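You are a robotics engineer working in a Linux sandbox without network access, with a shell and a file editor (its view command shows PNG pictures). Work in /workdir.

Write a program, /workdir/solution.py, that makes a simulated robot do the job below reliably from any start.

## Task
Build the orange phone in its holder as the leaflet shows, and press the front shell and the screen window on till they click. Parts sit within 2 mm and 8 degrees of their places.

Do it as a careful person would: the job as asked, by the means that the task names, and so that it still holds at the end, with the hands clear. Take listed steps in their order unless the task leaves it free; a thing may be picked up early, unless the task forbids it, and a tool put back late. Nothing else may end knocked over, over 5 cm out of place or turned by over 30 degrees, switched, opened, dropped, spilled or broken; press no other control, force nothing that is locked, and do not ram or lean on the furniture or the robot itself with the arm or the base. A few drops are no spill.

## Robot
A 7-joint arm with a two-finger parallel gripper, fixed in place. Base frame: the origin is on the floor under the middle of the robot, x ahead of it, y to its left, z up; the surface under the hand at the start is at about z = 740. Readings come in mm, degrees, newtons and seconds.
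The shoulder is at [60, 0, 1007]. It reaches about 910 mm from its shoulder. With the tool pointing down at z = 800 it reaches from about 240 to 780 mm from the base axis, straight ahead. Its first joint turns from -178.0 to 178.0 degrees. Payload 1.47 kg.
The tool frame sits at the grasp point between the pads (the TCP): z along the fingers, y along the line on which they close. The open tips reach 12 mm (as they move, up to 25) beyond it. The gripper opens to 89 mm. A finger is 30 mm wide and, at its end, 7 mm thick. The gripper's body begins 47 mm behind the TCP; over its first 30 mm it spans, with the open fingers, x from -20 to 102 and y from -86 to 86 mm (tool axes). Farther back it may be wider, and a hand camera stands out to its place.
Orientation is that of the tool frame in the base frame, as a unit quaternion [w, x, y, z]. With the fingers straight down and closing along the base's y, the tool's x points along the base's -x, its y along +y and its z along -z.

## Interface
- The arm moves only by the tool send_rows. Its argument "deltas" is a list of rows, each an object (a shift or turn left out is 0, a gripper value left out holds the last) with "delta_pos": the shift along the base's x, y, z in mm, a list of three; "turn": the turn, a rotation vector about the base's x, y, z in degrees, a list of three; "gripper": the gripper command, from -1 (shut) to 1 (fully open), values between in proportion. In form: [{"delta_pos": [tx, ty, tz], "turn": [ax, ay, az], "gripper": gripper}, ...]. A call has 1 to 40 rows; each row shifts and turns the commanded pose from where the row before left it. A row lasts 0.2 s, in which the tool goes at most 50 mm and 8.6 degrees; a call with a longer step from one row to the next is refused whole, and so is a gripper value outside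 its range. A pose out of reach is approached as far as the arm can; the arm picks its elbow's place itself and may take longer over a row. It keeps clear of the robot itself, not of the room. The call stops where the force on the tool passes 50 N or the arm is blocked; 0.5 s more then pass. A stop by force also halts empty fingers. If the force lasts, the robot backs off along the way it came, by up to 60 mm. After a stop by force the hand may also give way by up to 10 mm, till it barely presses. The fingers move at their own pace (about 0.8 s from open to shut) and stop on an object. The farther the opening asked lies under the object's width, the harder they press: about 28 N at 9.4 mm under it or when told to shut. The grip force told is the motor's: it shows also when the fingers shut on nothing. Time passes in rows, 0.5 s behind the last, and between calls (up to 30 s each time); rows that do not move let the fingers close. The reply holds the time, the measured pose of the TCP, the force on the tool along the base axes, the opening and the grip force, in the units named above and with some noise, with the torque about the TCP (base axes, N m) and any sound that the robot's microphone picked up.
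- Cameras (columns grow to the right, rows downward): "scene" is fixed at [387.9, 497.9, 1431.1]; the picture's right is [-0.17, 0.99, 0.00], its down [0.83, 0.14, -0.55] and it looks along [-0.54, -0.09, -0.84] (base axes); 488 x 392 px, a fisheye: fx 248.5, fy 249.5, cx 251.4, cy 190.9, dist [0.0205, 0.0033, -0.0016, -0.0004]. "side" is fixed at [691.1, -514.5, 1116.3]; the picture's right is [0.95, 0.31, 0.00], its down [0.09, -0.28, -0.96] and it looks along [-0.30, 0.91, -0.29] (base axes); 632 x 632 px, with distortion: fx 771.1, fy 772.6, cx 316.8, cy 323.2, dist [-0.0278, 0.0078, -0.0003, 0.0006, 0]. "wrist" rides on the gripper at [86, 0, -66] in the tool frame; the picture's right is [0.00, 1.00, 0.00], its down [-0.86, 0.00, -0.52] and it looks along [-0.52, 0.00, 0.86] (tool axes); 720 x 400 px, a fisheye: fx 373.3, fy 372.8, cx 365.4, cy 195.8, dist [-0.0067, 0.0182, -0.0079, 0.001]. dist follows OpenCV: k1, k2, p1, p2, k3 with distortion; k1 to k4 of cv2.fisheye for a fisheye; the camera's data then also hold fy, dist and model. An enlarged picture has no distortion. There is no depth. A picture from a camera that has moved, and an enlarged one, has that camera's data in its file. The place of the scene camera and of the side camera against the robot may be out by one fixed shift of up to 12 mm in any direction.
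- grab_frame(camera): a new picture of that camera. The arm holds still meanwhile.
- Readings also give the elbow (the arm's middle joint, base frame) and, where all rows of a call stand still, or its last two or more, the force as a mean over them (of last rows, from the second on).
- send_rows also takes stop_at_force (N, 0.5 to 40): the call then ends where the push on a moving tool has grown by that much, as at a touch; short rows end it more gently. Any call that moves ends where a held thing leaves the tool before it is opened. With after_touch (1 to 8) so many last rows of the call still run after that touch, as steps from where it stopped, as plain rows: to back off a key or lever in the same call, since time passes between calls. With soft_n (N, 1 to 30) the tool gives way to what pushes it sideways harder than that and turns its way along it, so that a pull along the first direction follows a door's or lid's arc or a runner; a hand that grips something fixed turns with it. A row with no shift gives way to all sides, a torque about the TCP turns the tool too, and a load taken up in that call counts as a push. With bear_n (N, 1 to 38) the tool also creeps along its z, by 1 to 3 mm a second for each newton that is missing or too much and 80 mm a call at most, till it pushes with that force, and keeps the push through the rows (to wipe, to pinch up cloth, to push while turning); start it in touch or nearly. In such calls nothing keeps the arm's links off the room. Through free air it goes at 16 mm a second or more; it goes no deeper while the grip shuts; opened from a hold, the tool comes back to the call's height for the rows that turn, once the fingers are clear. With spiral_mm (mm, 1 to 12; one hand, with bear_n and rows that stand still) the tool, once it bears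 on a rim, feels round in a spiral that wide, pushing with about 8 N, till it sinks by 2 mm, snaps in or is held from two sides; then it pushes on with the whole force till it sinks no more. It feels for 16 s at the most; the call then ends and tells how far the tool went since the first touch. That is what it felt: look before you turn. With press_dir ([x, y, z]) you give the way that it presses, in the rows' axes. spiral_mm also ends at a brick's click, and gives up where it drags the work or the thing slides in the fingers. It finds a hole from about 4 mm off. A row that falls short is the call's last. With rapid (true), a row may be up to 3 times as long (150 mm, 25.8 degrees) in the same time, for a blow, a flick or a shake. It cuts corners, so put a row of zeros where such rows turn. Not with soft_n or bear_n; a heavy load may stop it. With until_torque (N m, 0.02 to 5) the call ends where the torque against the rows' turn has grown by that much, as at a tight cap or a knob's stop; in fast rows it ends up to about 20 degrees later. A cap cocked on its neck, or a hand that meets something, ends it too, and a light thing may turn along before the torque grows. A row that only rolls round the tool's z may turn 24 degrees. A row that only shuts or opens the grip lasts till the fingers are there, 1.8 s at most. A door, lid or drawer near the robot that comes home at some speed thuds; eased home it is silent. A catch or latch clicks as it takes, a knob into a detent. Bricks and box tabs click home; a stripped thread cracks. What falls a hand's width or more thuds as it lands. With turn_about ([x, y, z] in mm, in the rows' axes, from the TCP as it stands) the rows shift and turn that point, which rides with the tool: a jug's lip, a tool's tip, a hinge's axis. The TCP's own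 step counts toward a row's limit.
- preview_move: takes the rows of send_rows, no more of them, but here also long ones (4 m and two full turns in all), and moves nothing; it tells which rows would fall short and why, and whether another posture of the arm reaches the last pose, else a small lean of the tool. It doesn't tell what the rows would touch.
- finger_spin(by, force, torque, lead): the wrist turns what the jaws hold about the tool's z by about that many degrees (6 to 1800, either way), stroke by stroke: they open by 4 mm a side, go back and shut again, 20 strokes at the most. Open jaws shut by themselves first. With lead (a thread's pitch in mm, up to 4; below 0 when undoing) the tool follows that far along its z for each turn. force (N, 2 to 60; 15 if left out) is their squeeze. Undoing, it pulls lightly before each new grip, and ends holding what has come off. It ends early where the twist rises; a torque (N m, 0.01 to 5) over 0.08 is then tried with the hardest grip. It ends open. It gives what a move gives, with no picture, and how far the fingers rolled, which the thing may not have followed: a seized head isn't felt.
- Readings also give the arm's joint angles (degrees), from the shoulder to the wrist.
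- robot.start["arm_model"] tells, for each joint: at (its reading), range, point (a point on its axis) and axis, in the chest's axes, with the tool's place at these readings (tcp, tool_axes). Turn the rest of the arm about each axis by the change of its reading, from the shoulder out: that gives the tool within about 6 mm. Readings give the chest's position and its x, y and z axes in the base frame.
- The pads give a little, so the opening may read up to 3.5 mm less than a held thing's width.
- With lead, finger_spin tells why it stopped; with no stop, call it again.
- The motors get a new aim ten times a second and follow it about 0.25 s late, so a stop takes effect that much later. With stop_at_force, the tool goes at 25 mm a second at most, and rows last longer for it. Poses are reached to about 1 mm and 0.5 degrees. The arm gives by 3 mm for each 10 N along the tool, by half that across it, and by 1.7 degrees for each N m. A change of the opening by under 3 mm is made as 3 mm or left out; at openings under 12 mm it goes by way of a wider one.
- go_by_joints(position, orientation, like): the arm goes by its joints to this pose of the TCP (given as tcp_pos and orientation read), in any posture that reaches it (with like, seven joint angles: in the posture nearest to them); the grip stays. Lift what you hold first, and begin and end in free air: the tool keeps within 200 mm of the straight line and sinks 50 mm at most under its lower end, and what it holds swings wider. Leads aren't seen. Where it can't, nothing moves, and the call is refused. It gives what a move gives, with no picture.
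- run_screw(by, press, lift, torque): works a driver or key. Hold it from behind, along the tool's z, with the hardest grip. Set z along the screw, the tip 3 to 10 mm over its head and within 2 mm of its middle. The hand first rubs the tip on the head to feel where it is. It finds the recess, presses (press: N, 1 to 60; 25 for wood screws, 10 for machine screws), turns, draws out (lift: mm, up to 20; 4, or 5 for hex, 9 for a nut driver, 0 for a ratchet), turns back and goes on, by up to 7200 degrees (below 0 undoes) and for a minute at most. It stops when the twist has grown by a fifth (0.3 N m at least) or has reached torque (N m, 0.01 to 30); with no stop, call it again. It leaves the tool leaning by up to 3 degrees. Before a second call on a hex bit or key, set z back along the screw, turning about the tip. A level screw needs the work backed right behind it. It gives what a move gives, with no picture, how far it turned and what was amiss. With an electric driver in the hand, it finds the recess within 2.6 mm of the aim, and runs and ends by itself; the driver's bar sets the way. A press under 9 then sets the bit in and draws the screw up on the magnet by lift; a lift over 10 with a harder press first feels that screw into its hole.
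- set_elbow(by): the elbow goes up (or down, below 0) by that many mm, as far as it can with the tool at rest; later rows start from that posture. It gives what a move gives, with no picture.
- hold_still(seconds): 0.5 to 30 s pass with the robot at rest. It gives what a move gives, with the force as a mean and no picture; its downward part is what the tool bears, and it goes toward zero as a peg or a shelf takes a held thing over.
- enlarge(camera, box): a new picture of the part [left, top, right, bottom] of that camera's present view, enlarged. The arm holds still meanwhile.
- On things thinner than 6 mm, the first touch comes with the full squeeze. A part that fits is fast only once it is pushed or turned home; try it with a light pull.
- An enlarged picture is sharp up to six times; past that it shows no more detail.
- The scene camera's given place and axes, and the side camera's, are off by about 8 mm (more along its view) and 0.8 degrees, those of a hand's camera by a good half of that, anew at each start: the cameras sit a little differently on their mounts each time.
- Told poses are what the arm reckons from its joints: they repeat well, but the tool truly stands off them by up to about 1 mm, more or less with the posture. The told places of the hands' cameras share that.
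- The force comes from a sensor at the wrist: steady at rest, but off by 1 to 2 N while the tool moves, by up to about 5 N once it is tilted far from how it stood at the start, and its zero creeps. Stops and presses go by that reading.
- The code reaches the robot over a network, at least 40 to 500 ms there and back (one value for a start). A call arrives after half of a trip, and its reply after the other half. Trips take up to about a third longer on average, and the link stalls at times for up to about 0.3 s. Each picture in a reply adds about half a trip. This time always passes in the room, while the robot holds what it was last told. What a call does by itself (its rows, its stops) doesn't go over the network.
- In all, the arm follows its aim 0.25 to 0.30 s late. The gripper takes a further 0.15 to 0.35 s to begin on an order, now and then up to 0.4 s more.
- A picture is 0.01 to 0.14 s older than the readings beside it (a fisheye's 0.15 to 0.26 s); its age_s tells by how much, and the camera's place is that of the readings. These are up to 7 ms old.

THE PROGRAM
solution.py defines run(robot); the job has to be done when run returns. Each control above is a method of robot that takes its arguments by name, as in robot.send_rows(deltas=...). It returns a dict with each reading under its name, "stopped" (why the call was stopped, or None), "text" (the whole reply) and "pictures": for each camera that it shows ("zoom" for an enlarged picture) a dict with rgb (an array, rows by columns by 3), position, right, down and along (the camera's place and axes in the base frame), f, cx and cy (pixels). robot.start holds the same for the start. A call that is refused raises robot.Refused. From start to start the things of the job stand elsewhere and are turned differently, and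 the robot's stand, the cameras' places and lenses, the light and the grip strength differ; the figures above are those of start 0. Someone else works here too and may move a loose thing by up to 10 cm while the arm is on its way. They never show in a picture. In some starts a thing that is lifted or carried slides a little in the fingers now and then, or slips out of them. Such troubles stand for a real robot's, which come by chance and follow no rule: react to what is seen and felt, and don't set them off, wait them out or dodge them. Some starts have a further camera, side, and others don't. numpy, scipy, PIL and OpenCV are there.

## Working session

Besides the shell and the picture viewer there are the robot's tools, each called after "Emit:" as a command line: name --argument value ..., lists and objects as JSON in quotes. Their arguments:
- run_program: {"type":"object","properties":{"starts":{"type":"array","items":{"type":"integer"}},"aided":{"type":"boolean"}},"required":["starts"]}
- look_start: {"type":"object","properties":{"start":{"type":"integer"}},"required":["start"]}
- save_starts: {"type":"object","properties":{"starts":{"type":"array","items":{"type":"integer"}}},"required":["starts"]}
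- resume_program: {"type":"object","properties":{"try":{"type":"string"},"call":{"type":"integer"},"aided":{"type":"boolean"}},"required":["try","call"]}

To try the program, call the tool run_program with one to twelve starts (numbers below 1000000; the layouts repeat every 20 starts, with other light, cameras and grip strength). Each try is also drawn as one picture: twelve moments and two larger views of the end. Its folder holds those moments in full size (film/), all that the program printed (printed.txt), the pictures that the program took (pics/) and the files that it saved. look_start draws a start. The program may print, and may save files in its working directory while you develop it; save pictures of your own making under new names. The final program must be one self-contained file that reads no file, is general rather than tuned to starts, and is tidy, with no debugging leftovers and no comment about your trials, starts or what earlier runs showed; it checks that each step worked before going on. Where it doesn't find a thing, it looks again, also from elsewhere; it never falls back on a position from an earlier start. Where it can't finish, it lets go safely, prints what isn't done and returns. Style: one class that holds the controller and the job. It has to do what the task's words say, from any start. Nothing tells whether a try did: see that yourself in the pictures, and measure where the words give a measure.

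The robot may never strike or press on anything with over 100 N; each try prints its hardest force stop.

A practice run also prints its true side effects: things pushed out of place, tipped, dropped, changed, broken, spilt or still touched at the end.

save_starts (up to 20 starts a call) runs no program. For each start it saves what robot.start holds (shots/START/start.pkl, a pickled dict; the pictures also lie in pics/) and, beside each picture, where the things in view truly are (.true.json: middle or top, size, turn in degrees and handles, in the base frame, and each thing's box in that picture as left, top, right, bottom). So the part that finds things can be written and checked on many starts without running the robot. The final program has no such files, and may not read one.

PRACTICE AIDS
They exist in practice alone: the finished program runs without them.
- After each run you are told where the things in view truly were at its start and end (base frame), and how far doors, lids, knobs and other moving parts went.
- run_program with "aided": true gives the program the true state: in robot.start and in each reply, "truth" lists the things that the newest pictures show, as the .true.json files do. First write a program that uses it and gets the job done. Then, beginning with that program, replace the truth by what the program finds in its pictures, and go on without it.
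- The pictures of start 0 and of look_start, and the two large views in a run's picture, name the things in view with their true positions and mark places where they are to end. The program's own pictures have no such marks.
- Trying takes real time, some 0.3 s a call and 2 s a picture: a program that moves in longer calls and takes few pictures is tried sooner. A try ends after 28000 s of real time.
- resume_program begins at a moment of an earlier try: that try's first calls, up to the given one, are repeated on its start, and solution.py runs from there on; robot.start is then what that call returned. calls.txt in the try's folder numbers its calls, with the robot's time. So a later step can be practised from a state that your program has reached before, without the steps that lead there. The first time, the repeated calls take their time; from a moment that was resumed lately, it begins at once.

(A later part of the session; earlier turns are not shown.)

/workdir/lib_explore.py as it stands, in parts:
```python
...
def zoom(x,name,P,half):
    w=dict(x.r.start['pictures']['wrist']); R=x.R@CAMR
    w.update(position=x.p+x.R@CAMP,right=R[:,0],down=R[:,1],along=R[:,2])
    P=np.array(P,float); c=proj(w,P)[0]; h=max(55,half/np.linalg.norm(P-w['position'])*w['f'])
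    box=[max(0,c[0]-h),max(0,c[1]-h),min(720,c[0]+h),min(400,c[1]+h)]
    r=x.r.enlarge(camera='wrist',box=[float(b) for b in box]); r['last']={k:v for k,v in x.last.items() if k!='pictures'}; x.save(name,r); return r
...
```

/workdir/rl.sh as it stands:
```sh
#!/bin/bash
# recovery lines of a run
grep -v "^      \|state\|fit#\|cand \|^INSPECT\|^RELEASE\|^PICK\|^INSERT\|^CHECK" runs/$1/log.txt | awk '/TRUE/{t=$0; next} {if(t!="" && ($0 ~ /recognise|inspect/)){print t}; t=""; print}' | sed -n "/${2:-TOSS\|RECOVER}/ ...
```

Emit:
run_program --starts '[1350,1353,1354,1355,1356,1357,1358,1359]' --aided true

```text
start 1350: the program ran to its end; ended at 893 s after 313 calls; force stops 0; side effects: none; picture: runs/056_start1350/film.png
truly, at the start (base frame, mm): rear housing middle [524.0, 483.0, 752.0], turned -47.0 degrees; phone cell middle [782.0, 282.0, 756.0], turned -45.0 degrees; ringer middle [827.0, 243.0, 756.0], turned -45.0 degrees; vibrator motor middle [691.0, 187.0, 756.0], turned -45.0 degrees; rear camera middle [734.0, 144.0, 756.0], turned -45.0 degrees; torch diode middle [656.0, 151.0, 756.0], turned -45.0 degrees; torch diode middle [698.0, 109.0, 756.0], turned -45.0 degrees; earphone connector middle [773.0, 99.0, 756.0], turned -45.0 degrees; aerial strip middle [748.0, 209.0, 756.0], turned -45.0 degrees; charging connector middle [739.0, 65.0, 756.0], turned -45.0 degrees; mouthpiece capsule middle [620.0, 116.0, 756.0], turned -45.0 degrees; main board middle [848.0, 171.0, 754.0], turned -45.0 degrees; phone screen middle [431.0, 397.0, 755.0], turned -47.0 degrees; earpiece middle [663.0, 74.0, 755.0], turned -45.0 degrees; call key strip middle [439.0, 279.0, 757.0], turned -47.0 degrees; number pad middle [375.0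, 345.0, 757.0], turned -47.0 degrees
truly, at the end (base frame, mm): rear housing middle [640.0, 300.0, 756.0], turned -45.0 degrees; phone cell middle [782.0, 282.0, 756.0], turned -45.0 degrees; ringer middle [827.0, 243.0, 756.0], turned -45.0 degrees; vibrator motor middle [670.0, 307.0, 755.0], turned 135.0 degrees; rear camera middle [734.0, 144.0, 756.0], turned -45.0 degrees; torch diode middle [656.0, 151.0, 756.0], turned -45.0 degrees; torch diode middle [698.0, 109.0, 756.0], turned -45.0 degrees; earphone connector middle [773.0, 99.0, 756.0], turned -45.0 degrees; aerial strip middle [748.0, 209.0, 756.0], turned -45.0 degrees; charging connector middle [739.0, 65.0, 756.0], turned -45.0 degrees; mouthpiece capsule middle [620.0, 116.0, 756.0], turned -45.0 degrees; main board middle [640.0, 299.0, 760.0], turned -45.0 degrees; phone screen middle [431.0, 398.0, 755.0], turned -47.0 degrees; earpiece middle [663.0, 74.0, 755.0], turned -45.0 degrees; call key strip middle [439.0, 280.0, 757.0], turned -47.0 degrees; number pad middle [609.0, 269.0, 763.0], turned -45.0 degrees
toss motor:2/7R3 toss number :2/3R1 | fitted 4

start 1353: the program ran to its end; ended at 921 s after 361 calls; force stops 0; side effects: none; picture: runs/056_start1353/film.png
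truly, at the start (base frame, mm): rear housing middle [444.0, 416.0, 752.0], turned -43.0 degrees; phone cell middle [700.0, 212.0, 756.0], turned -45.0 degrees; ringer middle [745.0, 172.0, 756.0], turned -45.0 degrees; vibrator motor middle [609.0, 116.0, 756.0], turned -45.0 degrees; rear camera middle [652.0, 73.0, 756.0], turned -45.0 degrees; torch diode middle [574.0, 80.0, 756.0], turned -45.0 degrees; torch diode middle [616.0, 38.0, 756.0], turned -45.0 degrees; earphone connector middle [691.0, 28.0, 756.0], turned -45.0 degrees; aerial strip middle [666.0, 138.0, 756.0], turned -45.0 degrees; charging connector middle [657.0, -6.0, 756.0], turned -45.0 degrees; mouthpiece capsule middle [539.0, 45.0, 756.0], turned -45.0 degrees; main board middle [766.0, 100.0, 754.0], turned -45.0 degrees; phone screen middle [359.0, 324.0, 755.0], turned -43.0 degrees; earpiece middle [581.0, 3.0, 755.0], turned -45.0 degrees; call key strip middle [376.0, 207.0, 757.0], turned -43.0 degrees; number pad middle [306.0, 267.0, 757.0], turned -43.0 degrees
truly, at the end (base frame, mm): rear housing middle [568.0, 229.0, 756.0], turned -45.0 degrees; phone cell middle [700.0, 212.0, 756.0], turned -45.0 degrees; ringer middle [745.0, 172.0, 756.0], turned -45.0 degrees; vibrator motor middle [609.0, 116.0, 756.0], turned -45.0 degrees; rear camera middle [652.0, 73.0, 756.0], turned -45.0 degrees; torch diode middle [574.0, 80.0, 756.0], turned -45.0 degrees; torch diode middle [616.0, 38.0, 756.0], turned -45.0 degrees; earphone connector middle [691.0, 28.0, 756.0], turned -45.0 degrees; aerial strip middle [666.0, 138.0, 756.0], turned -45.0 degrees; charging connector middle [521.0, 191.0, 755.0], turned -45.0 degrees; mouthpiece capsule middle [539.0, 45.0, 756.0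], turned -45.0 degrees; main board middle [766.0, 100.0, 754.0], turned -45.0 degrees; phone screen middle [359.0, 324.0, 755.0], turned -43.0 degrees; earpiece middle [581.0, 3.0, 755.0], turned -45.0 degrees; call key strip middle [376.0, 207.0, 757.0], turned -43.0 degrees; number pad middle [306.0, 267.0, 757.0], turned -43.0 degrees
toss housing:2/3R1 toss chargin:2/13R7 | fitted 2

start 1354: the program ran to its end; ended at 638 s after 268 calls; force stops 0; side effects: none; picture: runs/056_start1354/film.png
truly, at the start (base frame, mm): rear housing middle [435.0, 418.0, 752.0], turned -44.0 degrees; phone cell middle [700.0, 215.0, 756.0], turned -50.0 degrees; ringer middle [742.0, 172.0, 756.0], turned -50.0 degrees; vibrator motor middle [601.0, 128.0, 756.0], turned -50.0 degrees; rear camera middle [640.0, 82.0, 756.0], turned -50.0 degrees; torch diode middle [563.0, 96.0, 756.0], turned -50.0 degrees; torch diode middle [601.0, 50.0, 756.0], turned -50.0 degrees; earphone connector middle [675.0, 33.0, 756.0], turned -50.0 degrees; aerial strip middle [660.0, 145.0, 756.0], turned -50.0 degrees; charging connector middle [638.0, 2.0, 756.0], turned -50.0 degrees; mouthpiece capsule middle [524.0, 64.0, 756.0], turned -50.0 degrees; main board middle [756.0, 98.0, 754.0], turned -50.0 degrees; phone screen middle [347.0, 328.0, 755.0], turned -44.0 degrees; earpiece middle [563.0, 18.0, 755.0], turned -50.0 degrees; call key strip middle [362.0, 210.0, 757.0], turned -44.0 degrees; number pad middle [294.0, 272.0, 757.0], turned -44.0 degrees
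truly, at the end (base frame, mm): rear housing middle [569.0, 229.0, 756.0], turned -45.0 degrees; phone cell middle [700.0, 215.0, 756.0], turned -50.0 degrees; ringer middle [742.0, 172.0, 756.0], turned -50.0 degrees; vibrator motor middle [601.0, 128.0, 756.0], turned -50.0 degrees; rear camera middle [640.0, 82.0, 756.0], turned -50.0 degrees; torch diode middle [563.0, 96.0, 756.0], turned -50.0 degrees; torch diode middle [604.0, 279.0, 755.0], turned -45.0 degrees; earphone connector middle [675.0, 33.0, 756.0], turned -50.0 degrees; aerial strip middle [660.0, 145.0, 756.0], turned -50.0 degrees; charging connector middle [638.0, 2.0, 756.0], turned -50.0 degrees; mouthpiece capsule middle [524.0, 64.0, 756.0], turned -50.0 degrees; main board middle [569.0, 230.0, 760.0], turned -45.0 degrees; phone screen middle [347.0, 328.0, 755.0], turned -44.0 degrees; earpiece middle [563.0, 18.0, 755.0], turned -50.0 degrees; call key strip middle [362.0, 210.0, 757.0], turned -44.0 degrees; number pad middle [538.0, 199.0, 763.0], turned -45.0 degrees
toss left di:2/3R1 toss number :2/3R1 | fitted 4

start 1355: the program ran to its end; ended at 997 s after 401 calls; force stops 0; side effects: none; picture: runs/056_start1355/film.png
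truly, at the start (base frame, mm): rear housing middle [453.0, 339.0, 752.0], turned -51.0 degrees; phone cell middle [705.0, 136.0, 756.0], turned -46.0 degrees; ringer middle [750.0, 96.0, 756.0], turned -46.0 degrees; vibrator motor middle [614.0, 41.0, 756.0], turned -46.0 degrees; rear camera middle [656.0, -2.0, 756.0], turned -46.0 degrees; torch diode middle [578.0, 6.0, 756.0], turned -46.0 degrees; torch diode middle [620.0, -37.0, 756.0], turned -46.0 degrees; earphone connector middle [695.0, -48.0, 756.0], turned -46.0 degrees; aerial strip middle [671.0, 63.0, 756.0], turned -46.0 degrees; charging connector middle [661.0, -81.0, 756.0], turned -46.0 degrees; mouthpiece capsule middle [542.0, -29.0, 756.0], turned -46.0 degrees; main board middle [771.0, 24.0, 754.0], turned -46.0 degrees; phone screen middle [355.0, 260.0, 755.0], turned -51.0 degrees; earpiece middle [584.0, -72.0, 755.0], turned -46.0 degrees; call key strip middle [355.0, 142.0, 757.0], turned -51.0 degrees; number pad middle [295.0, 212.0, 757.0], turned -51.0 degrees
truly, at the end (base frame, mm): rear housing middle [568.0, 158.0, 756.0], turned -45.0 degrees; phone cell middle [705.0, 136.0, 756.0], turned -46.0 degrees; ringer middle [750.0, 96.0, 756.0], turned -46.0 degrees; vibrator motor middle [614.0, 41.0, 756.0], turned -46.0 degrees; rear camera middle [656.0, -2.0, 756.0], turned -46.0 degrees; torch diode middle [578.0, 6.0, 756.0], turned -46.0 degrees; torch diode middle [620.0, -37.0, 756.0], turned -46.0 degrees; earphone connector middle [695.0, -48.0, 756.0], turned -46.0 degrees; aerial strip middle [671.0, 63.0, 756.0], turned -46.0 degrees; charging connector middle [661.0, -81.0, 756.0], turned -46.0 degrees; mouthpiece capsule middle [533.0, 108.0, 755.0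], turned 11.0 degrees; main board middle [568.0, 158.0, 760.0], turned -45.0 degrees; phone screen middle [356.0, 260.0, 755.0], turned -51.0 degrees; earpiece middle [584.0, -72.0, 755.0], turned -46.0 degrees; call key strip middle [355.0, 143.0, 757.0], turned -51.0 degrees; number pad middle [537.0, 128.0, 763.0], turned -45.0 degrees
toss mouthpi:2/12R5 toss number :2/3R1 | fitted 4

start 1356: the program ran to its end; ended at 784 s after 295 calls; force stops 0; side effects: none; picture: runs/056_start1356/film.png
truly, at the start (base frame, mm): rear housing middle [399.0, 525.0, 752.0], turned -44.0 degrees; phone cell middle [676.0, 307.0, 756.0], turned -43.0 degrees; ringer middle [722.0, 269.0, 756.0], turned -43.0 degrees; vibrator motor middle [588.0, 209.0, 756.0], turned -43.0 degrees; rear camera middle [631.0, 167.0, 756.0], turned -43.0 degrees; torch diode middle [553.0, 172.0, 756.0], turned -43.0 degrees; torch diode middle [597.0, 131.0, 756.0], turned -43.0 degrees; earphone connector middle [672.0, 123.0, 756.0], turned -43.0 degrees; aerial strip middle [644.0, 233.0, 756.0], turned -43.0 degrees; charging connector middle [639.0, 88.0, 756.0], turned -43.0 degrees; mouthpiece capsule middle [519.0, 136.0, 756.0], turned -43.0 degrees; main board middle [745.0, 197.0, 754.0], turned -43.0 degrees; phone screen middle [311.0, 434.0, 755.0], turned -44.0 degrees; earpiece middle [563.0, 95.0, 755.0], turned -43.0 degrees; call key strip middle [326.0, 317.0, 757.0], turned -44.0 degrees; number pad middle [258.0, 379.0, 757.0], turned -44.0 degrees
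truly, at the end (base frame, mm): rear housing middle [533.0, 335.0, 756.0], turned -45.0 degrees; phone cell middle [676.0, 307.0, 756.0], turned -43.0 degrees; ringer middle [722.0, 269.0, 756.0], turned -43.0 degrees; vibrator motor middle [588.0, 209.0, 756.0], turned -43.0 degrees; rear camera middle [631.0, 167.0, 756.0], turned -43.0 degrees; torch diode middle [553.0, 172.0, 756.0], turned -43.0 degrees; torch diode middle [597.0, 131.0, 756.0], turned -43.0 degrees; earphone connector middle [552.0, 382.0, 755.0], turned -45.0 degrees; aerial strip middle [644.0, 233.0, 756.0], turned -43.0 degrees; charging connector middle [639.0, 88.0, 756.0], turned -43.0 degrees; mouthpiece capsule middle [519.0, 136.0, 756.0], turned -43.0 degrees; main board middle [533.0, 335.0, 760.0], turned -45.0 degrees; phone screen middle [311.0, 434.0, 755.0], turned -44.0 degrees; earpiece middle [563.0, 95.0, 755.0], turned -43.0 degrees; call key strip middle [326.0, 317.0, 757.0], turned -44.0 degrees; number pad middle [502.0, 304.0, 763.0], turned -45.0 degrees
toss earphon:2/3R2 toss number :2/3R1 | fitted 4

start 1357: the program ran to its end; ended at 734 s after 281 calls; force stops 0; side effects: none; picture: runs/056_start1357/film.png
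truly, at the start (base frame, mm): rear housing middle [424.0, 383.0, 752.0], turned -45.0 degrees; phone cell middle [681.0, 169.0, 756.0], turned -47.0 degrees; ringer middle [724.0, 128.0, 756.0], turned -47.0 degrees; vibrator motor middle [587.0, 77.0, 756.0], turned -47.0 degrees; rear camera middle [628.0, 33.0, 756.0], turned -47.0 degrees; torch diode middle [550.0, 43.0, 756.0], turned -47.0 degrees; torch diode middle [591.0, -1.0, 756.0], turned -47.0 degrees; earphone connector middle [666.0, -14.0, 756.0], turned -47.0 degrees; aerial strip middle [644.0, 97.0, 756.0], turned -47.0 degrees; charging connector middle [630.0, -47.0, 756.0], turned -47.0 degrees; mouthpiece capsule middle [514.0, 8.0, 756.0], turned -47.0 degrees; main board middle [743.0, 55.0, 754.0], turned -47.0 degrees; phone screen middle [334.0, 293.0, 755.0], turned -45.0 degrees; earpiece middle [554.0, -35.0, 755.0], turned -47.0 degrees; call key strip middle [347.0, 176.0, 757.0], turned -45.0 degrees; number pad middle [280.0, 239.0, 757.0], turned -45.0 degrees
truly, at the end (base frame, mm): rear housing middle [533.0, 194.0, 756.0], turned -45.0 degrees; phone cell middle [681.0, 169.0, 756.0], turned -47.0 degrees; ringer middle [724.0, 128.0, 756.0], turned -47.0 degrees; vibrator motor middle [587.0, 77.0, 756.0], turned -47.0 degrees; rear camera middle [628.0, 33.0, 756.0], turned -47.0 degrees; torch diode middle [568.0, 244.0, 755.0], turned -45.0 degrees; torch diode middle [591.0, -1.0, 756.0], turned -47.0 degrees; earphone connector middle [666.0, -14.0, 756.0], turned -47.0 degrees; aerial strip middle [644.0, 97.0, 756.0], turned -47.0 degrees; charging connector middle [630.0, -47.0, 756.0], turned -47.0 degrees; mouthpiece capsule middle [514.0, 9.0, 756.0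], turned -47.0 degrees; main board middle [533.0, 194.0, 760.0], turned -46.0 degrees; phone screen middle [551.0, 211.0, 762.0], turned -46.0 degrees; earpiece middle [554.0, -35.0, 755.0], turned -47.0 degrees; call key strip middle [347.0, 176.0, 757.0], turned -45.0 degrees; number pad middle [280.0, 239.0, 757.0], turned -45.0 degrees
toss left di:2/3R1 toss screen:2/3R1 | fitted 4

start 1358: the program ran to its end; ended at 646 s after 275 calls; force stops 0; side effects: none; picture: runs/056_start1358/film.png
truly, at the start (base frame, mm): rear housing middle [338.0, 509.0, 752.0], turned -44.0 degrees; phone cell middle [594.0, 325.0, 756.0], turned -44.0 degrees; ringer middle [640.0, 287.0, 756.0], turned -44.0 degrees; vibrator motor middle [505.0, 227.0, 756.0], turned -44.0 degrees; rear camera middle [549.0, 186.0, 756.0], turned -44.0 degrees; torch diode middle [471.0, 191.0, 756.0], turned -44.0 degrees; torch diode middle [514.0, 150.0, 756.0], turned -44.0 degrees; earphone connector middle [589.0, 141.0, 756.0], turned -44.0 degrees; aerial strip middle [561.0, 251.0, 756.0], turned -44.0 degrees; charging connector middle [556.0, 107.0, 756.0], turned -44.0 degrees; mouthpiece capsule middle [436.0, 155.0, 756.0], turned -44.0 degrees; main board middle [663.0, 215.0, 754.0], turned -44.0 degrees; phone screen middle [251.0, 418.0, 755.0], turned -44.0 degrees; earpiece middle [479.0, 114.0, 755.0], turned -44.0 degrees; call key strip middle [266.0, 301.0, 757.0], turned -44.0 degrees; number pad middle [198.0, 363.0, 757.0], turned -44.0 degrees
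truly, at the end (base frame, mm): rear housing middle [462.0, 335.0, 756.0], turned -45.0 degrees; phone cell middle [594.0, 325.0, 756.0], turned -44.0 degrees; ringer middle [473.0, 364.0, 755.0], turned -39.0 degrees; vibrator motor middle [505.0, 227.0, 756.0], turned -44.0 degrees; rear camera middle [549.0, 186.0, 756.0], turned -44.0 degrees; torch diode middle [471.0, 191.0, 756.0], turned -44.0 degrees; torch diode middle [514.0, 150.0, 756.0], turned -44.0 degrees; earphone connector middle [589.0, 141.0, 756.0], turned -44.0 degrees; aerial strip middle [561.0, 251.0, 756.0], turned -44.0 degrees; charging connector middle [556.0, 107.0, 756.0], turned -44.0 degrees; mouthpiece capsule middle [436.0, 155.0, 756.0], turned -44.0 degrees; main board middle [462.0, 336.0, 760.0], turned -45.0 degrees; phone screen middle [251.0, 418.0, 755.0], turned -44.0 degrees; earpiece middle [479.0, 114.0, 755.0], turned -44.0 degrees; call key strip middle [266.0, 301.0, 757.0], turned -44.0 degrees; number pad middle [431.0, 305.0, 763.0], turned -45.0 degrees
toss ringer:2/3R2 toss number :2/1R1 | fitted 4

start 1359: the program ran to its end; ended at 518 s after 199 calls; force stops 0; side effects: none; picture: runs/056_start1359/film.png
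truly, at the start (base frame, mm): rear housing middle [303.0, 496.0, 752.0], turned -44.0 degrees; phone cell middle [563.0, 270.0, 756.0], turned -45.0 degrees; ringer middle [608.0, 230.0, 756.0], turned -45.0 degrees; vibrator motor middle [472.0, 174.0, 756.0], turned -45.0 degrees; rear camera middle [515.0, 131.0, 756.0], turned -45.0 degrees; torch diode middle [437.0, 138.0, 756.0], turned -45.0 degrees; torch diode middle [479.0, 96.0, 756.0], turned -45.0 degrees; earphone connector middle [554.0, 86.0, 756.0], turned -45.0 degrees; aerial strip middle [529.0, 196.0, 756.0], turned -45.0 degrees; charging connector middle [520.0, 52.0, 756.0], turned -45.0 degrees; mouthpiece capsule middle [402.0, 103.0, 756.0], turned -45.0 degrees; main board middle [629.0, 158.0, 754.0], turned -45.0 degrees; phone screen middle [216.0, 404.0, 755.0], turned -44.0 degrees; earpiece middle [444.0, 61.0, 755.0], turned -45.0 degrees; call key strip middle [232.0, 287.0, 757.0], turned -44.0 degrees; number pad middle [163.0, 349.0, 757.0], turned -44.0 degrees
truly, at the end (base frame, mm): rear housing middle [427.0, 300.0, 756.0], turned -45.0 degrees; phone cell middle [563.0, 270.0, 756.0], turned -45.0 degrees; ringer middle [608.0, 230.0, 756.0], turned -45.0 degrees; vibrator motor middle [472.0, 174.0, 756.0], turned -45.0 degrees; rear camera middle [515.0, 131.0, 756.0], turned -45.0 degrees; torch diode middle [437.0, 138.0, 756.0], turned -45.0 degrees; torch diode middle [479.0, 96.0, 756.0], turned -45.0 degrees; earphone connector middle [554.0, 86.0, 756.0], turned -45.0 degrees; aerial strip middle [529.0, 196.0, 756.0], turned -45.0 degrees; charging connector middle [520.0, 52.0, 756.0], turned -45.0 degrees; mouthpiece capsule middle [393.0, 250.0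, 755.0], turned -55.0 degrees; main board middle [629.0, 158.0, 754.0], turned -45.0 degrees; phone screen middle [216.0, 404.0, 755.0], turned -44.0 degrees; earpiece middle [444.0, 61.0, 755.0], turned -45.0 degrees; call key strip middle [232.0, 287.0, 757.0], turned -44.0 degrees; number pad middle [163.0, 349.0, 757.0], turned -44.0 degrees
toss housing:2/3R1 toss mouthpi:2/3R1 | fitted 2
```

```bash
cd /workdir; ./rl.sh 056_start1353 "TOSS charging" | grep "TRUE\|examine\|RESCUE\|drag\|=>\|recover" | head -50; echo; ./rl.sh 056_start1355 "TOSS mouth" | grep "TRUE\|examine\|RESCUE\|drag\|=>\|recover" | head -32; grep -h "cand shell" runs/05[56]*/log.txt | cut -c1-75 | awk '{print $3,$7}' | sort | uniq -c | sort -k2 | head -30
```

```text
   examine ('back', '[51.6 -65.6 -10][-0.0 0.0 0]')
RESCUE ('charging connector', 'back') [51.6 -65.6 -10][-0.0 0.0 0] 0
   TRUE [-219.5 7.7 -1] yaw -88 tilt 180 [746.0, 752.0]
   examine ('back', '[-219.3 8.2 -4][-0.0 0.0 92]')
RESCUE ('charging connector', 'back') [-219.3 8.2 -4][-0.0 0.0 92] 0
   TRUE [-225.2 9.1 -0] yaw -88 tilt 90 [746.0, 754.0]
   examine ('side', '[-225.0 9.2 -4][-0.0 0.0 91]')
RESCUE ('charging connector', 'side') [-225.0 9.2 -4][-0.0 0.0 91] 0
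   TRUE [-176.4 29.6 -0] yaw -89 tilt 90 [746.0, 754.0]
   examine None
   TRUE [-176.4 29.6 -0] yaw -89 tilt 90 [746.0, 754.0]
   examine None
   TRUE [-176.4 29.6 -0] yaw -89 tilt 90 [746.0, 754.0]
   examine ('side', '[-176.6 29.5 -4][-0.0 -0.0 -88]')
RESCUE ('charging connector', 'side') [-176.6 29.5 -4][-0.0 -0.0 -88] 0
   TRUE [-219.5 9.1 -0] yaw 93 tilt 90 [746.0, 754.0]
   examine ('side', '[-219.3 8.8 -4][-0.0 0.0 92]')
RESCUE ('charging connector', 'side') [-219.3 8.8 -4][-0.0 0.0 92] 0
   TRUE [-225.2 9.1 -1] yaw 91 tilt 180 [746.0, 752.0]
   examine ('back', '[-225.0 9.2 -4][-0.0 0.0 91]')
RESCUE ('charging connector', 'back') [-225.0 9.2 -4][-0.0 0.0 91] 0
   TRUE [-223.8 9.1 -0] yaw 92 tilt 90 [746.0, 754.0]
   examine ('side', '[-223.5 9.0 -4][-0.0 0.0 93]')
RESCUE ('charging connector', 'side') [-223.5 9.0 -4][-0.0 0.0 93] 0
   TRUE [-224.5 8.4 -1] yaw 92 tilt 0 [746.0, 752.0]
   examine ('top', '[-223.9 8.6 -4][-0.0 0.0 92]')
   recover True
=> charging connector False off  picks 1 touches 12 t=868 real 418
   TRUE [-224.5 8.4 -1] yaw 92 tilt 0 [746.0, 752.0]
=> charging connector True off [-0.1 -0] picks 2 touches 13 t=919 real 451

   TRUE [44.1 -90.4 -7] yaw 23 tilt 180 [740.0, 746.0]
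   examine ('back', '[44.0 -90.2 -10][0.0 0.0 0]')
RESCUE ('mouthpiece', 'back') [44.0 -90.2 -10][0.0 0.0 0] 0
   TRUE [-198.9 18.7 -0] yaw 120 tilt 90 [745.0, 756.0]
   examine None
   TRUE [-198.9 18.7 -0] yaw 120 tilt 90 [745.0, 756.0]
   examine ('side', '[-198.9 18.5 -4][0.0 -0.0 119]')
RESCUE ('mouthpiece', 'side') [-198.9 18.5 -4][0.0 -0.0 119] 0
   TRUE [-213.8 12.4 -0] yaw 83 tilt 90 [744.0, 755.0]
   examine ('side', '[-213.1 12.3 -4][0.0 -0.0 83]')
RESCUE ('mouthpiece', 'side') [-213.1 12.3 -4][0.0 -0.0 83] 0
   TRUE [-220.1 13.1 -1] yaw 27 tilt 180 [746.0, 752.0]
   examine ('back', '[-219.2 13.3 -4][0.0 -0.0 83]')
RESCUE ('mouthpiece', 'back') [-219.2 13.3 -4][0.0 -0.0 83] 0
   TRUE [-218.7 13.1 -0] yaw 84 tilt 90 [745.0, 756.0]
   examine ('side', '[-217.7 13.2 -4][0.0 -0.0 84]')
RESCUE ('mouthpiece', 'side') [-217.7 13.2 -4][0.0 -0.0 84] 0
   TRUE [-219.4 13.8 -1] yaw 139 tilt 0 [746.0, 752.0]
   examine ('top', '[-218.2 13.9 -4][0.0 -0.0 84]')
   recover True
=> mouthpiece False off  picks 1 touches 11 t=661 real 328
   TRUE [-219.4 13.8 -1] yaw 139 tilt 0 [746.0, 752.0]
=> mouthpiece True off [0.0 0] picks 2 touches 12 t=722 real 369
   TRUE [238.2 47.7 3] yaw -1 tilt 0 [753.0, 756.0]
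=> board True off [-0.0 -0] picks 1 touches 1 t=783 real 56
   TRUE [-231.7 -155.1 6] yaw -6 tilt 0 [753.0, 760.0]
   TRUE [-15.9 -54.3 14] yaw 3 tilt 0 [761.0, 768.0]
   TRUE [-15.9 -54.3 14] yaw 3 tilt 0 [761.0, 768.0]
   examine ('top', '[-15.7 -54.2 11][0.0 0.0 3]')
RESCUE ('number pad', 'top') [-15.7 -54.2 11][0.0 0.0 3] 0
   TRUE [-231.7 -155.1 6] yaw -6 tilt 0 [753.0, 760.0]
   TRUE [-231.7 -155.1 6] yaw -6 tilt 0 [753.0, 760.0]
      1 [('0.25', ('0.25',
      1 [('0.60', ('0.42',
      1 [('0.95', ('0.93',
      1 [('1.03', ('0.91',
      1 [('1.05', ('0.92',
      1 [('1.13', ('0.48',
      1 [('1.17', ('0.50',
      1 [('1.19', ('0.48',
      1 [('1.25', ('0.52',
      2 [('1.26', ('0.47',
      1 [('1.26', ('0.48',
      1 [('1.26', ('0.58',
      1 [('1.27', ('0.49',
      1 [('1.27', ('0.50',
      2 [('1.27', ('0.51',
      1 [('1.27', ('0.58',
      1 [('1.28', ('0.47',
      1 [('1.28', ('0.48',
      1 [('1.28', ('0.49',
      1 [('1.28', ('0.50',
      1 [('1.28', ('0.54',
      3 [('1.29', ('0.50',
      1 [('1.29', ('0.51',
      2 [('1.29', ('0.53',
      1 [('1.30', ('0.49',
      2 [('1.30', ('0.50',
      1 [('1.30', ('0.52',
      1 [('1.30', ('0.56',
      1 [('1.30', ('0.62',
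      1 [('1.31', ('0.52',
```

```bash
cd /workdir; for r in runs/05[56]*; do grep -B6 "cand shell \[('\(0\.\|1\.[01]\)" $r/log.txt | grep "cand shell\|RESCUE\|RECOVER\|STOCK\|arrivals" | cut -c1-150 | sed "s|^|${r:5} |"; done; grep -h "cand shell" runs/055_start134[146]/log.txt | cut -c1-120
```

```text
055_start1341    cand shell [('1.17', '[-120.88 46.00]', 1), ('0.50', '[-120.19 17.41]', 1), ('0.46', '[-120.36 25.57]', 1)]
055_start1341 RESCUE ('left diode', 'top') [-9.39 24.35 4.00][-0.00 0.00 0.90] 0
055_start1341    cand shell [('1.19', '[-212.66 45.59]', 1), ('0.48', '[-162.29 46.73]', 1), ('0.44', '[-211.91 14.23]', 1)]
055_start1348 RESCUE ('housing', 'top') [-205.44 42.57 -4.16][0.00 0.00 0.39] 0
055_start1348    cand shell [('1.13', '[-147.19 43.89]', 0), ('0.48', '[-96.80 44.47]', 0), ('0.38', '[-151.32 -14.17]', 0)]
056_start1353 RESCUE ('housing', 'top') [-83.79 26.40 0.50][-0.46 21.15 2.21] 0
056_start1353    cand shell [('0.60', '[-128.49 47.95]', 2), ('0.42', '[-178.75 45.88]', 2), ('0.27', '[-179.65 64.61]', 2)]
056_start1354    cand shell [('0.95', '[-144.73 -11.38]', -32), ('0.93', '[-119.32 29.98]', 148), ('0.44', '[-180.08 -109.16]', -1)]
056_start1354 RESCUE ('left diode', 'top') [122.69 -42.16 -4.16][0.00 -0.00 -40.18] 0
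056_start1354    cand shell [('1.03', '[-119.52 29.54]', 149), ('0.91', '[-144.65 -11.46]', -32), ('0.44', '[-180.39 -109.62]', -1)]
056_start1354 RESCUE ('number pad', 'top') [-161.30 -125.90 1.79][13.10 0.44 -0.87] 0
056_start1354    cand shell [('1.05', '[-119.31 29.87]', 149), ('0.92', '[-144.14 -10.70]', -31), ('0.44', '[-179.28 -108.86]', 1)]
056_start1359 RESCUE ('housing', 'top') [-148.57 28.09 5.98][0.00 0.00 8.71] 0
056_start1359    cand shell [('0.25', '[-206.45 -76.15]', 91), ('0.25', '[-212.93 -113.38]', 91), ('0.24', '[-172.99 -93.21]', 21)]
   cand shell [('1.17', '[-120.88 46.00]', 1), ('0.50', '[-120.19 17.41]', 1), ('0.46', '[-120.36 25.57]', 1)]
   cand shell [('1.19', '[-212.66 45.59]', 1), ('0.48', '[-162.29 46.73]', 1), ('0.44', '[-211.91 14.23]', 1)]
   cand shell [('1.26', '[-125.67 46.25]', -2), ('0.58', '[-123.92 94.22]', 178), ('0.49', '[-126.72 17.47]', -2)]
   cand shell [('1.26', '[-218.05 55.37]', -6), ('0.47', '[-167.98 49.60]', -6), ('0.47', '[-221.80 20.86]', -6)]
   cand shell [('1.30', '[-133.36 52.61]', 2), ('0.56', '[-135.23 100.56]', -178), ('0.48', '[-132.24 23.38]', 2)]
   cand shell [('1.26', '[-226.99 49.17]', 2), ('0.47', '[-225.81 17.88]', 2), ('0.44', '[-176.61 50.66]', 2)]
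   cand shell [('1.28', '[-226.90 49.53]', 2), ('0.47', '[-225.71 17.91]', 2), ('0.44', '[-177.18 51.04]', 1)]
   cand shell [('1.28', '[-226.42 49.92]', 2), ('0.48', '[-225.24 18.42]', 2), ('0.44', '[-176.81 51.38]', 1)]
```

```bash
cd /workdir; grep -n "cand shell\|STOCK" runs/056_start1354/log.txt | cut -c1-150; ls runs/056_start1354 | grep -v "^fit\|^img\|^state" | head -20; python - <<'EOF'
import pickle,cv2,numpy as np,glob
f=sorted(glob.glob('/workdir/runs/056_start1354/pics/*.png')); print(len(f),f[:14])
cv2.imwrite('v/a.png',np.hstack([cv2.resize(cv2.imread(x),(640,640)) for x in [g for g in f if 'zoom' in g][7:9]]))
EOF
```

```text
77:   cand shell [('0.95', '[-144.73 -11.38]', -32), ('0.93', '[-119.32 29.98]', 148), ('0.44', '[-180.08 -109.16]', -1)]
79:STOCK 18 4
203:   cand shell [('1.03', '[-119.52 29.54]', 149), ('0.91', '[-144.65 -11.46]', -32), ('0.44', '[-180.39 -109.62]', -1)]
524:   cand shell [('1.05', '[-119.31 29.87]', 149), ('0.92', '[-144.14 -10.70]', -31), ('0.44', '[-179.28 -108.86]', 1)]
calls.txt
film
film.png
log.txt
pics
printed.txt
solution.py
survey_0.pkl
survey_212.pkl
survey_95.pkl
63 ['/workdir/runs/056_start1354/pics/000_scene.png', '/workdir/runs/056_start1354/pics/000_side.png', '/workdir/runs/056_start1354/pics/000_wrist.png', '/workdir/runs/056_start1354/pics/007_zoom.png', '/workdir/runs/056_start1354/pics/013_zoom.png', '/workdir/runs/056_start1354/pics/018_zoom.png', '/workdir/runs/056_start1354/pics/023_zoom.png', '/workdir/runs/056_start1354/pics/025_zoom.png', '/workdir/runs/056_start1354/pics/029_zoom.png', '/workdir/runs/056_start1354/pics/034_zoom.png', '/workdir/runs/056_start1354/pics/038_zoom.png', '/workdir/runs/056_start1354/pics/040_zoom.png', '/workdir/runs/056_start1354/pics/043_zoom.png', '/workdir/runs/056_start1354/pics/045_zoom.png']
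```

View /workdir/v/a.png

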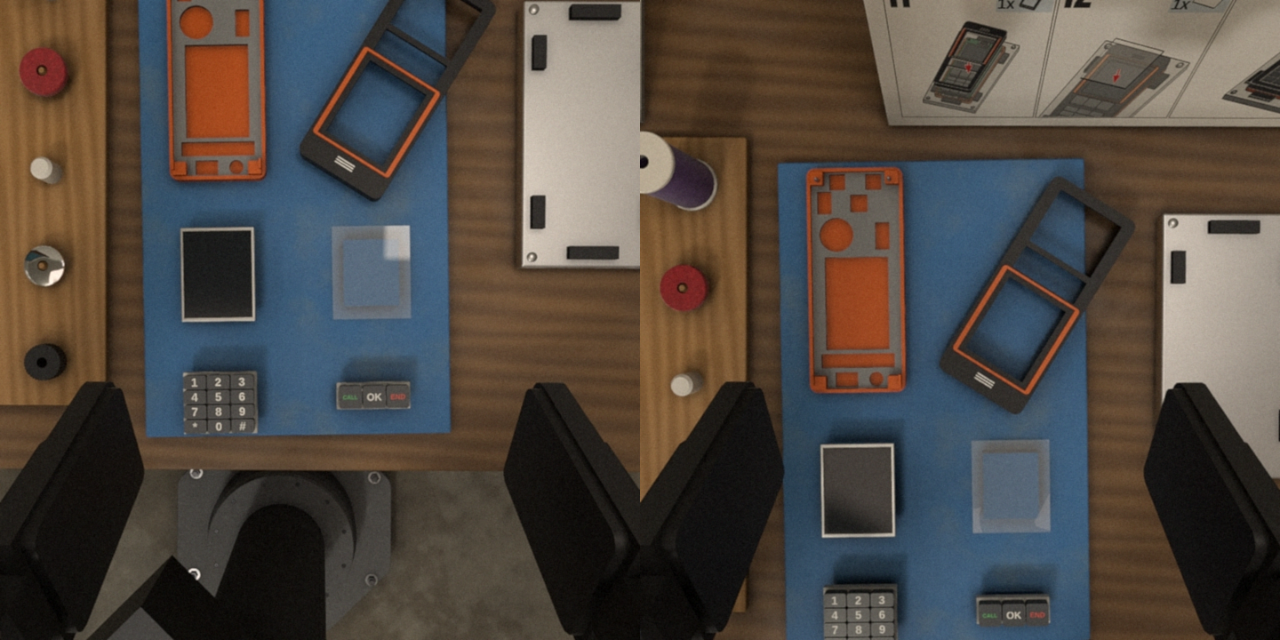

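```bash
cd /workdir; cat runs/053_start1354/printed.txt; ls runs/053_start1354/pics | tail -22 | tr '\n' ' '; sed -n '/^def spot/,/^def crossing/p' src/a_head.py | head -90; sed -n '/^def fit(/,/^def spot/p' src/a_head.py | head -150
```

```text
667_zoom.json 667_zoom.png 669_zoom.json 669_zoom.png 672_zoom.json 672_zoom.png 679_zoom.json 679_zoom.png 681_zoom.json 681_zoom.png 682_zoom.json 682_zoom.png 688_zoom.json 688_zoom.png 689_zoom.json 689_zoom.png 694_zoom.json 694_zoom.png 695_zoom.json 695_zoom.png 702_zoom.json 702_zoom.png def spot(view, name, yaws, height):
    """Places in a picture that look like the part lying at that height, as (likeness, pose), best first."""
    grain = .7 if max(SIZES[name]) < 25 else 1.4
    template = template_of(name, grain)
    eye, top = view['camera'][:3, 3], height + np.median([f['height'] for f in FACES[name]])
    middle = ground_point(eye, view['camera'][:3, 2], top)
    ticks = np.arange(-view['field'], view['field'], grain)
    grid = np.stack([*np.meshgrid(ticks, ticks), np.zeros((len(ticks),) * 2)], -1)
    corner = np.array(template.shape[1::-1]) // 2
    found = []
    for yaw in yaws:
        plane = pose(middle, (0, 0, yaw))
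        pixels = project(view, apply(plane, grid))
        plan = sample(view['image'], pixels) * view['balance']
        plan[~in_picture(view, pixels, 0)] = MAT
        pattern = cv2.matchTemplate(plan[..., 0], template[..., 0], cv2.TM_CCOEFF_NORMED)
        unlike = cv2.matchTemplate(tints(plan), tints(template), cv2.TM_SQDIFF) / np.square(tints(template)).sum()
        likeness = .45 * pattern + .55 * (1 - unlike)
        for _ in range(3):
            _, best, _, at = cv2.minMaxLoc(likeness)
            found.append((best, plane @ pose((*ticks[at + corner], height - top))))
            cv2.circle(likeness, at, int(corner.min()), -1, -1)
    return sorted(found, key=lambda item: -item[0])


def arrivals(before, after, name, known):
    """Points at which something like the part has turned up between two pictures from one place, likeliest first.

    `known` holds the corners of the things that are known to have come or gone.
    """
    eye, grain, near = after['camera'][:3, 3], .5, np.ones((5, 5))
    ticks = np.arange(-after['field'], after['field'], grain)
    grid = np.stack([*np.meshgrid(ticks, ticks), np.zeros((len(ticks),) * 2)], -1)
    grid += ground_point(eye, after['camera'][:3, 2], HOLDER_TOP)
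    plans, shown = [], True
    for view in (before, after):
        pixels = project(view, grid)
        plans.append(cv2.GaussianBlur(sample(view['image'], pixels) * after['balance'], (0, 0), .8))
        shown &= in_picture(view, pixels, 2)
    old, new = np.log(np.float32(plans) + 25)
    # The arm's shadow changes broad areas.
    window = int(2.5 * min(SIZES[name][:2]) + 24) // 4
    shade = median_filter((new - old)[4::8, 4::8], (window, window, 1))
    new -= cv2.resize(shade, new.shape[:2])
    # What the earlier picture shows a millimetre away doesn't count as a change.
    change = np.linalg.norm(new - np.clip(new, cv2.erode(old, near), cv2.dilate(old, near)), axis=-1) * shown
    changed = (change > .13).astype(np.uint8)
    for corners in known:
        spots = np.array([ground_point(eye, corner - eye, HOLDER_TOP) for corner in corners]) - grid[0, 0]
        hull = cv2.convexHull(np.int32(spots[:, :2] / grain))
        cv2.polylines(cv2.fillConvexPoly(changed, hull, 0), [hull], True, 0, 7)
    changed = cv2.morphologyEx(changed, cv2.MORPH_OPEN, np.ones((3, 3)))
    count, labels = cv2.connectedComponents(cv2.morphologyEx(changed, cv2.MORPH_CLOSE, near))
    palette, area, found = tints([f['colour'] for f in FACES[name]]), np.prod(SIZES[name][:2]) / grain ** 2, []
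    for blob in (labels == label for label in range(1, count)):
        unlike = np.linalg.norm(tints(plans[1][blob])[:, None] - palette, axis=-1).min(1)
        weight = change[blob] * np.exp(-(unlike / .16) ** 2)
        point = np.average(grid[blob], 0, weight + 1e-3)
        if blob.sum() < 5 * area and weight.sum() > area / 100 and not hidden(point[None], eye, after['fingers'], 3)[0]:
            found.append((weight.sum() / max(area, blob.sum()), point))
    return [point for score, point in sorted(found, key=lambda item: -item[0]) if score > .04]


def stands_out(view, look, where):
    """The share of a look's outer outline that has the part's one colour inside and another outside."""
    outline = outline_of(look)
    outline = outline[outline[:, 9] == 0]
    inside, outside = (np.log(sample(view['image'], project(view, apply(where, np.c_[
        outline[:, :2] + side * outline[:, 2:4], outline[:, 4]]))[None])[0] * view['balance'] + 25) for side in (-.7, 1.2))
    colour = np.median(inside, axis=0)
    off = colour - np.log(np.add(FACES[look][0]['colour'], 25))
    likeness = np.clip(2.5 - abs(off.mean()) / .35 - np.linalg.norm(off - off.mean()) / .25, 0, 1)
    return likeness * np.mean(np.linalg.norm(outside - colour, axis=1) > .06 + 1.5 * np.linalg.norm(inside - colour, axis=1))


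def askew(view, look, guess):
    """Poses round a guess at which a part's outlines match a picture: level ones near by, then any."""
    view, outline, eye = prepared(view, look), outline_of(look), view['camera'][:3, 3]
    outline = outline[::1 + len(outline) // 130]
    points, normals = outline[:, [0, 1, 4]], outline[:, 2:5] * (1, 1, 0)
    grain = max(SIZES[look]) ** .6 / 10
    soft = cv2.GaussianBlur(view['image'], (0, 0), .6 * grain * view['focal'][0] / np.linalg.norm(guess[:3, 3] - eye))
    shifts = np.array([(x, y, 0) for x in range(-15, 16) for y in range(-15, 16)]) * 1.2 * grain
    offsets = (project(view, guess[:3, 3] + shifts) - project(view, guess[:3, 3]))[:, None]
    steepest, matches, plain = np.degrees(np.arctan2(25, SIZES[look][1::-1])), [], []
    for share, way in [(0, 0)] + [(share, np.radians(way)) for share in (.3, .65, 1) for way in range(0, 360, 45)]:
        tilt = share * steepest * (np.cos(way), np.sin(way))
        for yaw in range(-40, 41, 4):
            where = guess @ pose(turn=(0, 0, yaw)) @ pose(turn=(*tilt, 0))
            inside, outside = (sample(soft, project(view, apply(where, points + side * normals)) + offsets)
def fit(view, name, guess, slack, solids=(), span=0., yaws=(0,)):
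    """Fits a part's outlines to a picture. Returns its pose and the share of the outline that was found.

    `slack` is how far each of the three shifts and three turns may be off from the guess. `span` and
    `yaws` widen the first search; `solids` may hide the part.
    """
    view, outline, eye = prepared(view, name), outline_of(name), view['camera'][:3, 3]
    near = ((apply(inverse(guess), eye)[:2] - outline[:, :2]) * outline[:, 2:4]).sum(1) > 0
    points = np.c_[outline[:, :2], np.where(near, outline[:, 5], outline[:, 4])]
    placed = apply(guess, points)
    seen = in_picture(view, project(view, placed), 8) & ~hidden(placed, eye, solids)
    seen &= ~hidden(placed, eye, [(guess, BLOCKS.get(name, []))], -.3)
    if seen.sum() < 12:
        return guess, 0.
    points, normals, cues = points[seen], np.c_[outline[seen, 2:4], np.zeros(seen.sum())], outline[seen, 6:9]
    pixel = np.linalg.norm(placed[seen] - eye, axis=1).mean() / view['focal'][0]
    grain = max(.3, 1.5 * pixel, span / 20)
    change = np.zeros(6)
    if span:
        soft = cv2.GaussianBlur(view['image'], (0, 0), max(.7, .5 * grain / pixel))
        ticks = np.arange(-round(span / grain), round(span / grain) + 1) * grain
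        shifts = np.array([(x, y, 0) for x in ticks for y in ticks])
        few, best = slice(None, None, 1 + len(points) // 160), -np.inf
        for yaw in yaws:
            inside, outside = (sample(soft, project(view, apply(guess, apply(
                pose(turn=(0, 0, yaw)), points[few] + side * normals[few]) + shifts[:, None])))
                for side in (-grain, grain))
            score = np.tanh(contrast(inside - outside, cues[few]) / 30).mean(1) - np.hypot(*shifts.T[:2]) / span / 30
            if score.max() > best:
                best, change = score.max(), np.r_[shifts[score.argmax()], 0, 0, yaw]

    def moved(by):
        return guess @ pose(by[:3], by[3:])

    stiffness = np.diag(1 / np.square(slack))
    for reach in np.maximum(np.array([2.5, 1.5, .8, .8]) * grain / pixel, 2):
        edges, across, strength = find_edges(view, moved(change), points, normals, cues, reach)

        def misses(by):
            return ((project(view, apply(moved(by), points)) - edges) * across).sum(1)

        slope = np.array([misses(change + 1e-3 * axis) - misses(change) for axis in np.eye(6)]).T * 1e3
        for _ in range(5):
            miss = misses(change)
            weight = np.tanh(np.maximum(strength, 0) / 4) ** 2 / (1 + (miss / max(.5, reach / 5)) ** 2)
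            weighted = slope.T * weight
            change -= np.linalg.solve(weighted @ slope + stiffness, weighted @ miss + stiffness @ change)
    found = (abs(misses(change)) < max(1., .15 / pixel)) * np.tanh(np.maximum(strength, 0) / 3)
    inner = outline[seen, 9] > 0
    if inner.any() and not inner.all():
        # A part has to show its marks, and against the mat its outer outline too.
        around = sample(view['image'], project(view, apply(moved(change), points + 3 * normals))[None, ~inner])
        if name != 'holder' and is_mat(around).mean() > .5:
            return moved(change), min(found.mean(), 2 * found[inner].mean(), 2 * found[~inner].mean())
        if is_small(name):
            return moved(change), min(found.mean(), 2 * found[inner].mean())
    return moved(change), found.mean()


def freedom(name, across, up, yaw, tilt=0):
    """The slack of a fit. A round part has no yaw to measure."""
    return np.maximum([across, across, up, tilt, tilt, yaw * (not is_round(name))], .01)


def fit_loosely(view, name, guess, solids, span, yaws):
    """Fits a part at the guessed height and tilt, or at others if that fits clearly better."""
    where, found = fit(view, name, guess, freedom(name, 5, 0, 5), solids, span, yaws)
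    raised, found_raised = fit(view, name, where, freedom(name, 5, 5, 5), solids, 1.5)
    if found_raised > found + .1:
        where, found = raised, found_raised
    tilted, found_tilted = fit(view, name, where, freedom(name, 5, 5, 5, 8), solids, 2)
    return (tilted, found_tilted) if found_tilted > found + .15 else (where, found)


def fit_holder(view, guess, span):
    """Fits the holder while the camera's place on the hand, and so its distance from the holder, is in doubt."""
    ray = guess[:3, 3] - view['camera'][:3, 3]
    fits = []
    for farther in (0, -6, 6, -12, 12, -18, 18, -24, 24):
        where = shifted(guess, farther * ray / np.linalg.norm(ray))
        for reach, yaws in ((span, (-3, -1.5, 0, 1.5, 3)), (2, (0,))):
            where, found = fit(view, 'holder', where, (10, 10, 10, 2, 2, 3), view['fingers'], reach, yaws)
        fits.append((where, found))
        if found > .95:
            break
    return max(fits, key=lambda item: item[1])


def crossing(eyes, points):
    """The point nearest to all the lines of sight from these eyes through these points."""
    rays = np.subtract(points, eyes)
    rays /= np.linalg.norm(rays, axis=1, keepdims=True)
    across = np.eye(3) - rays[:, :, None] * rays[:, None]
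    return np.linalg.solve(across.sum(0), np.einsum('nij,nj->i', across, eyes))


def tints(image):
    """Two hues and a faint brightness, all zero on the mat, so that shadows and gloss count little."""
    def raw(colours):
        red, green, blue = np.moveaxis(np.float32(colours), -1, 0)
        total = red + green + blue
        return np.stack([(red - blue) / (total + 30), (green - (red + blue) / 2) / (total + 30), .1 * np.log(total + 30)], -1)

    return raw(image) - raw(MAT)


def ground_point(eye, direction, height):
    return eye + direction * (height - eye[2]) / direction[2]


def spot(view, name, yaws, height):
```

```bash
cd /workdir; python - <<'EOF'
import cv2,numpy as np,glob
f=sorted(glob.glob('/workdir/runs/053_start1354/pics/*zoom.png'))
sel=['/workdir/runs/053_start1354/pics/000_scene.png']+f[:2]+f[7:9]+f[-18:-5]
ims=[]
for x in sel:
    im=cv2.resize(cv2.imread(x),(300,300)); cv2.putText(im,x.split('/')[-1][:3],(3,18),0,.6,(0,255,255),2); ims.append(im)
cv2.imwrite('v/a.png',np.vstack([np.hstack(ims[i:i+6]) for i in range(0,18,6)]))
EOF
```

```text
(no output)
```

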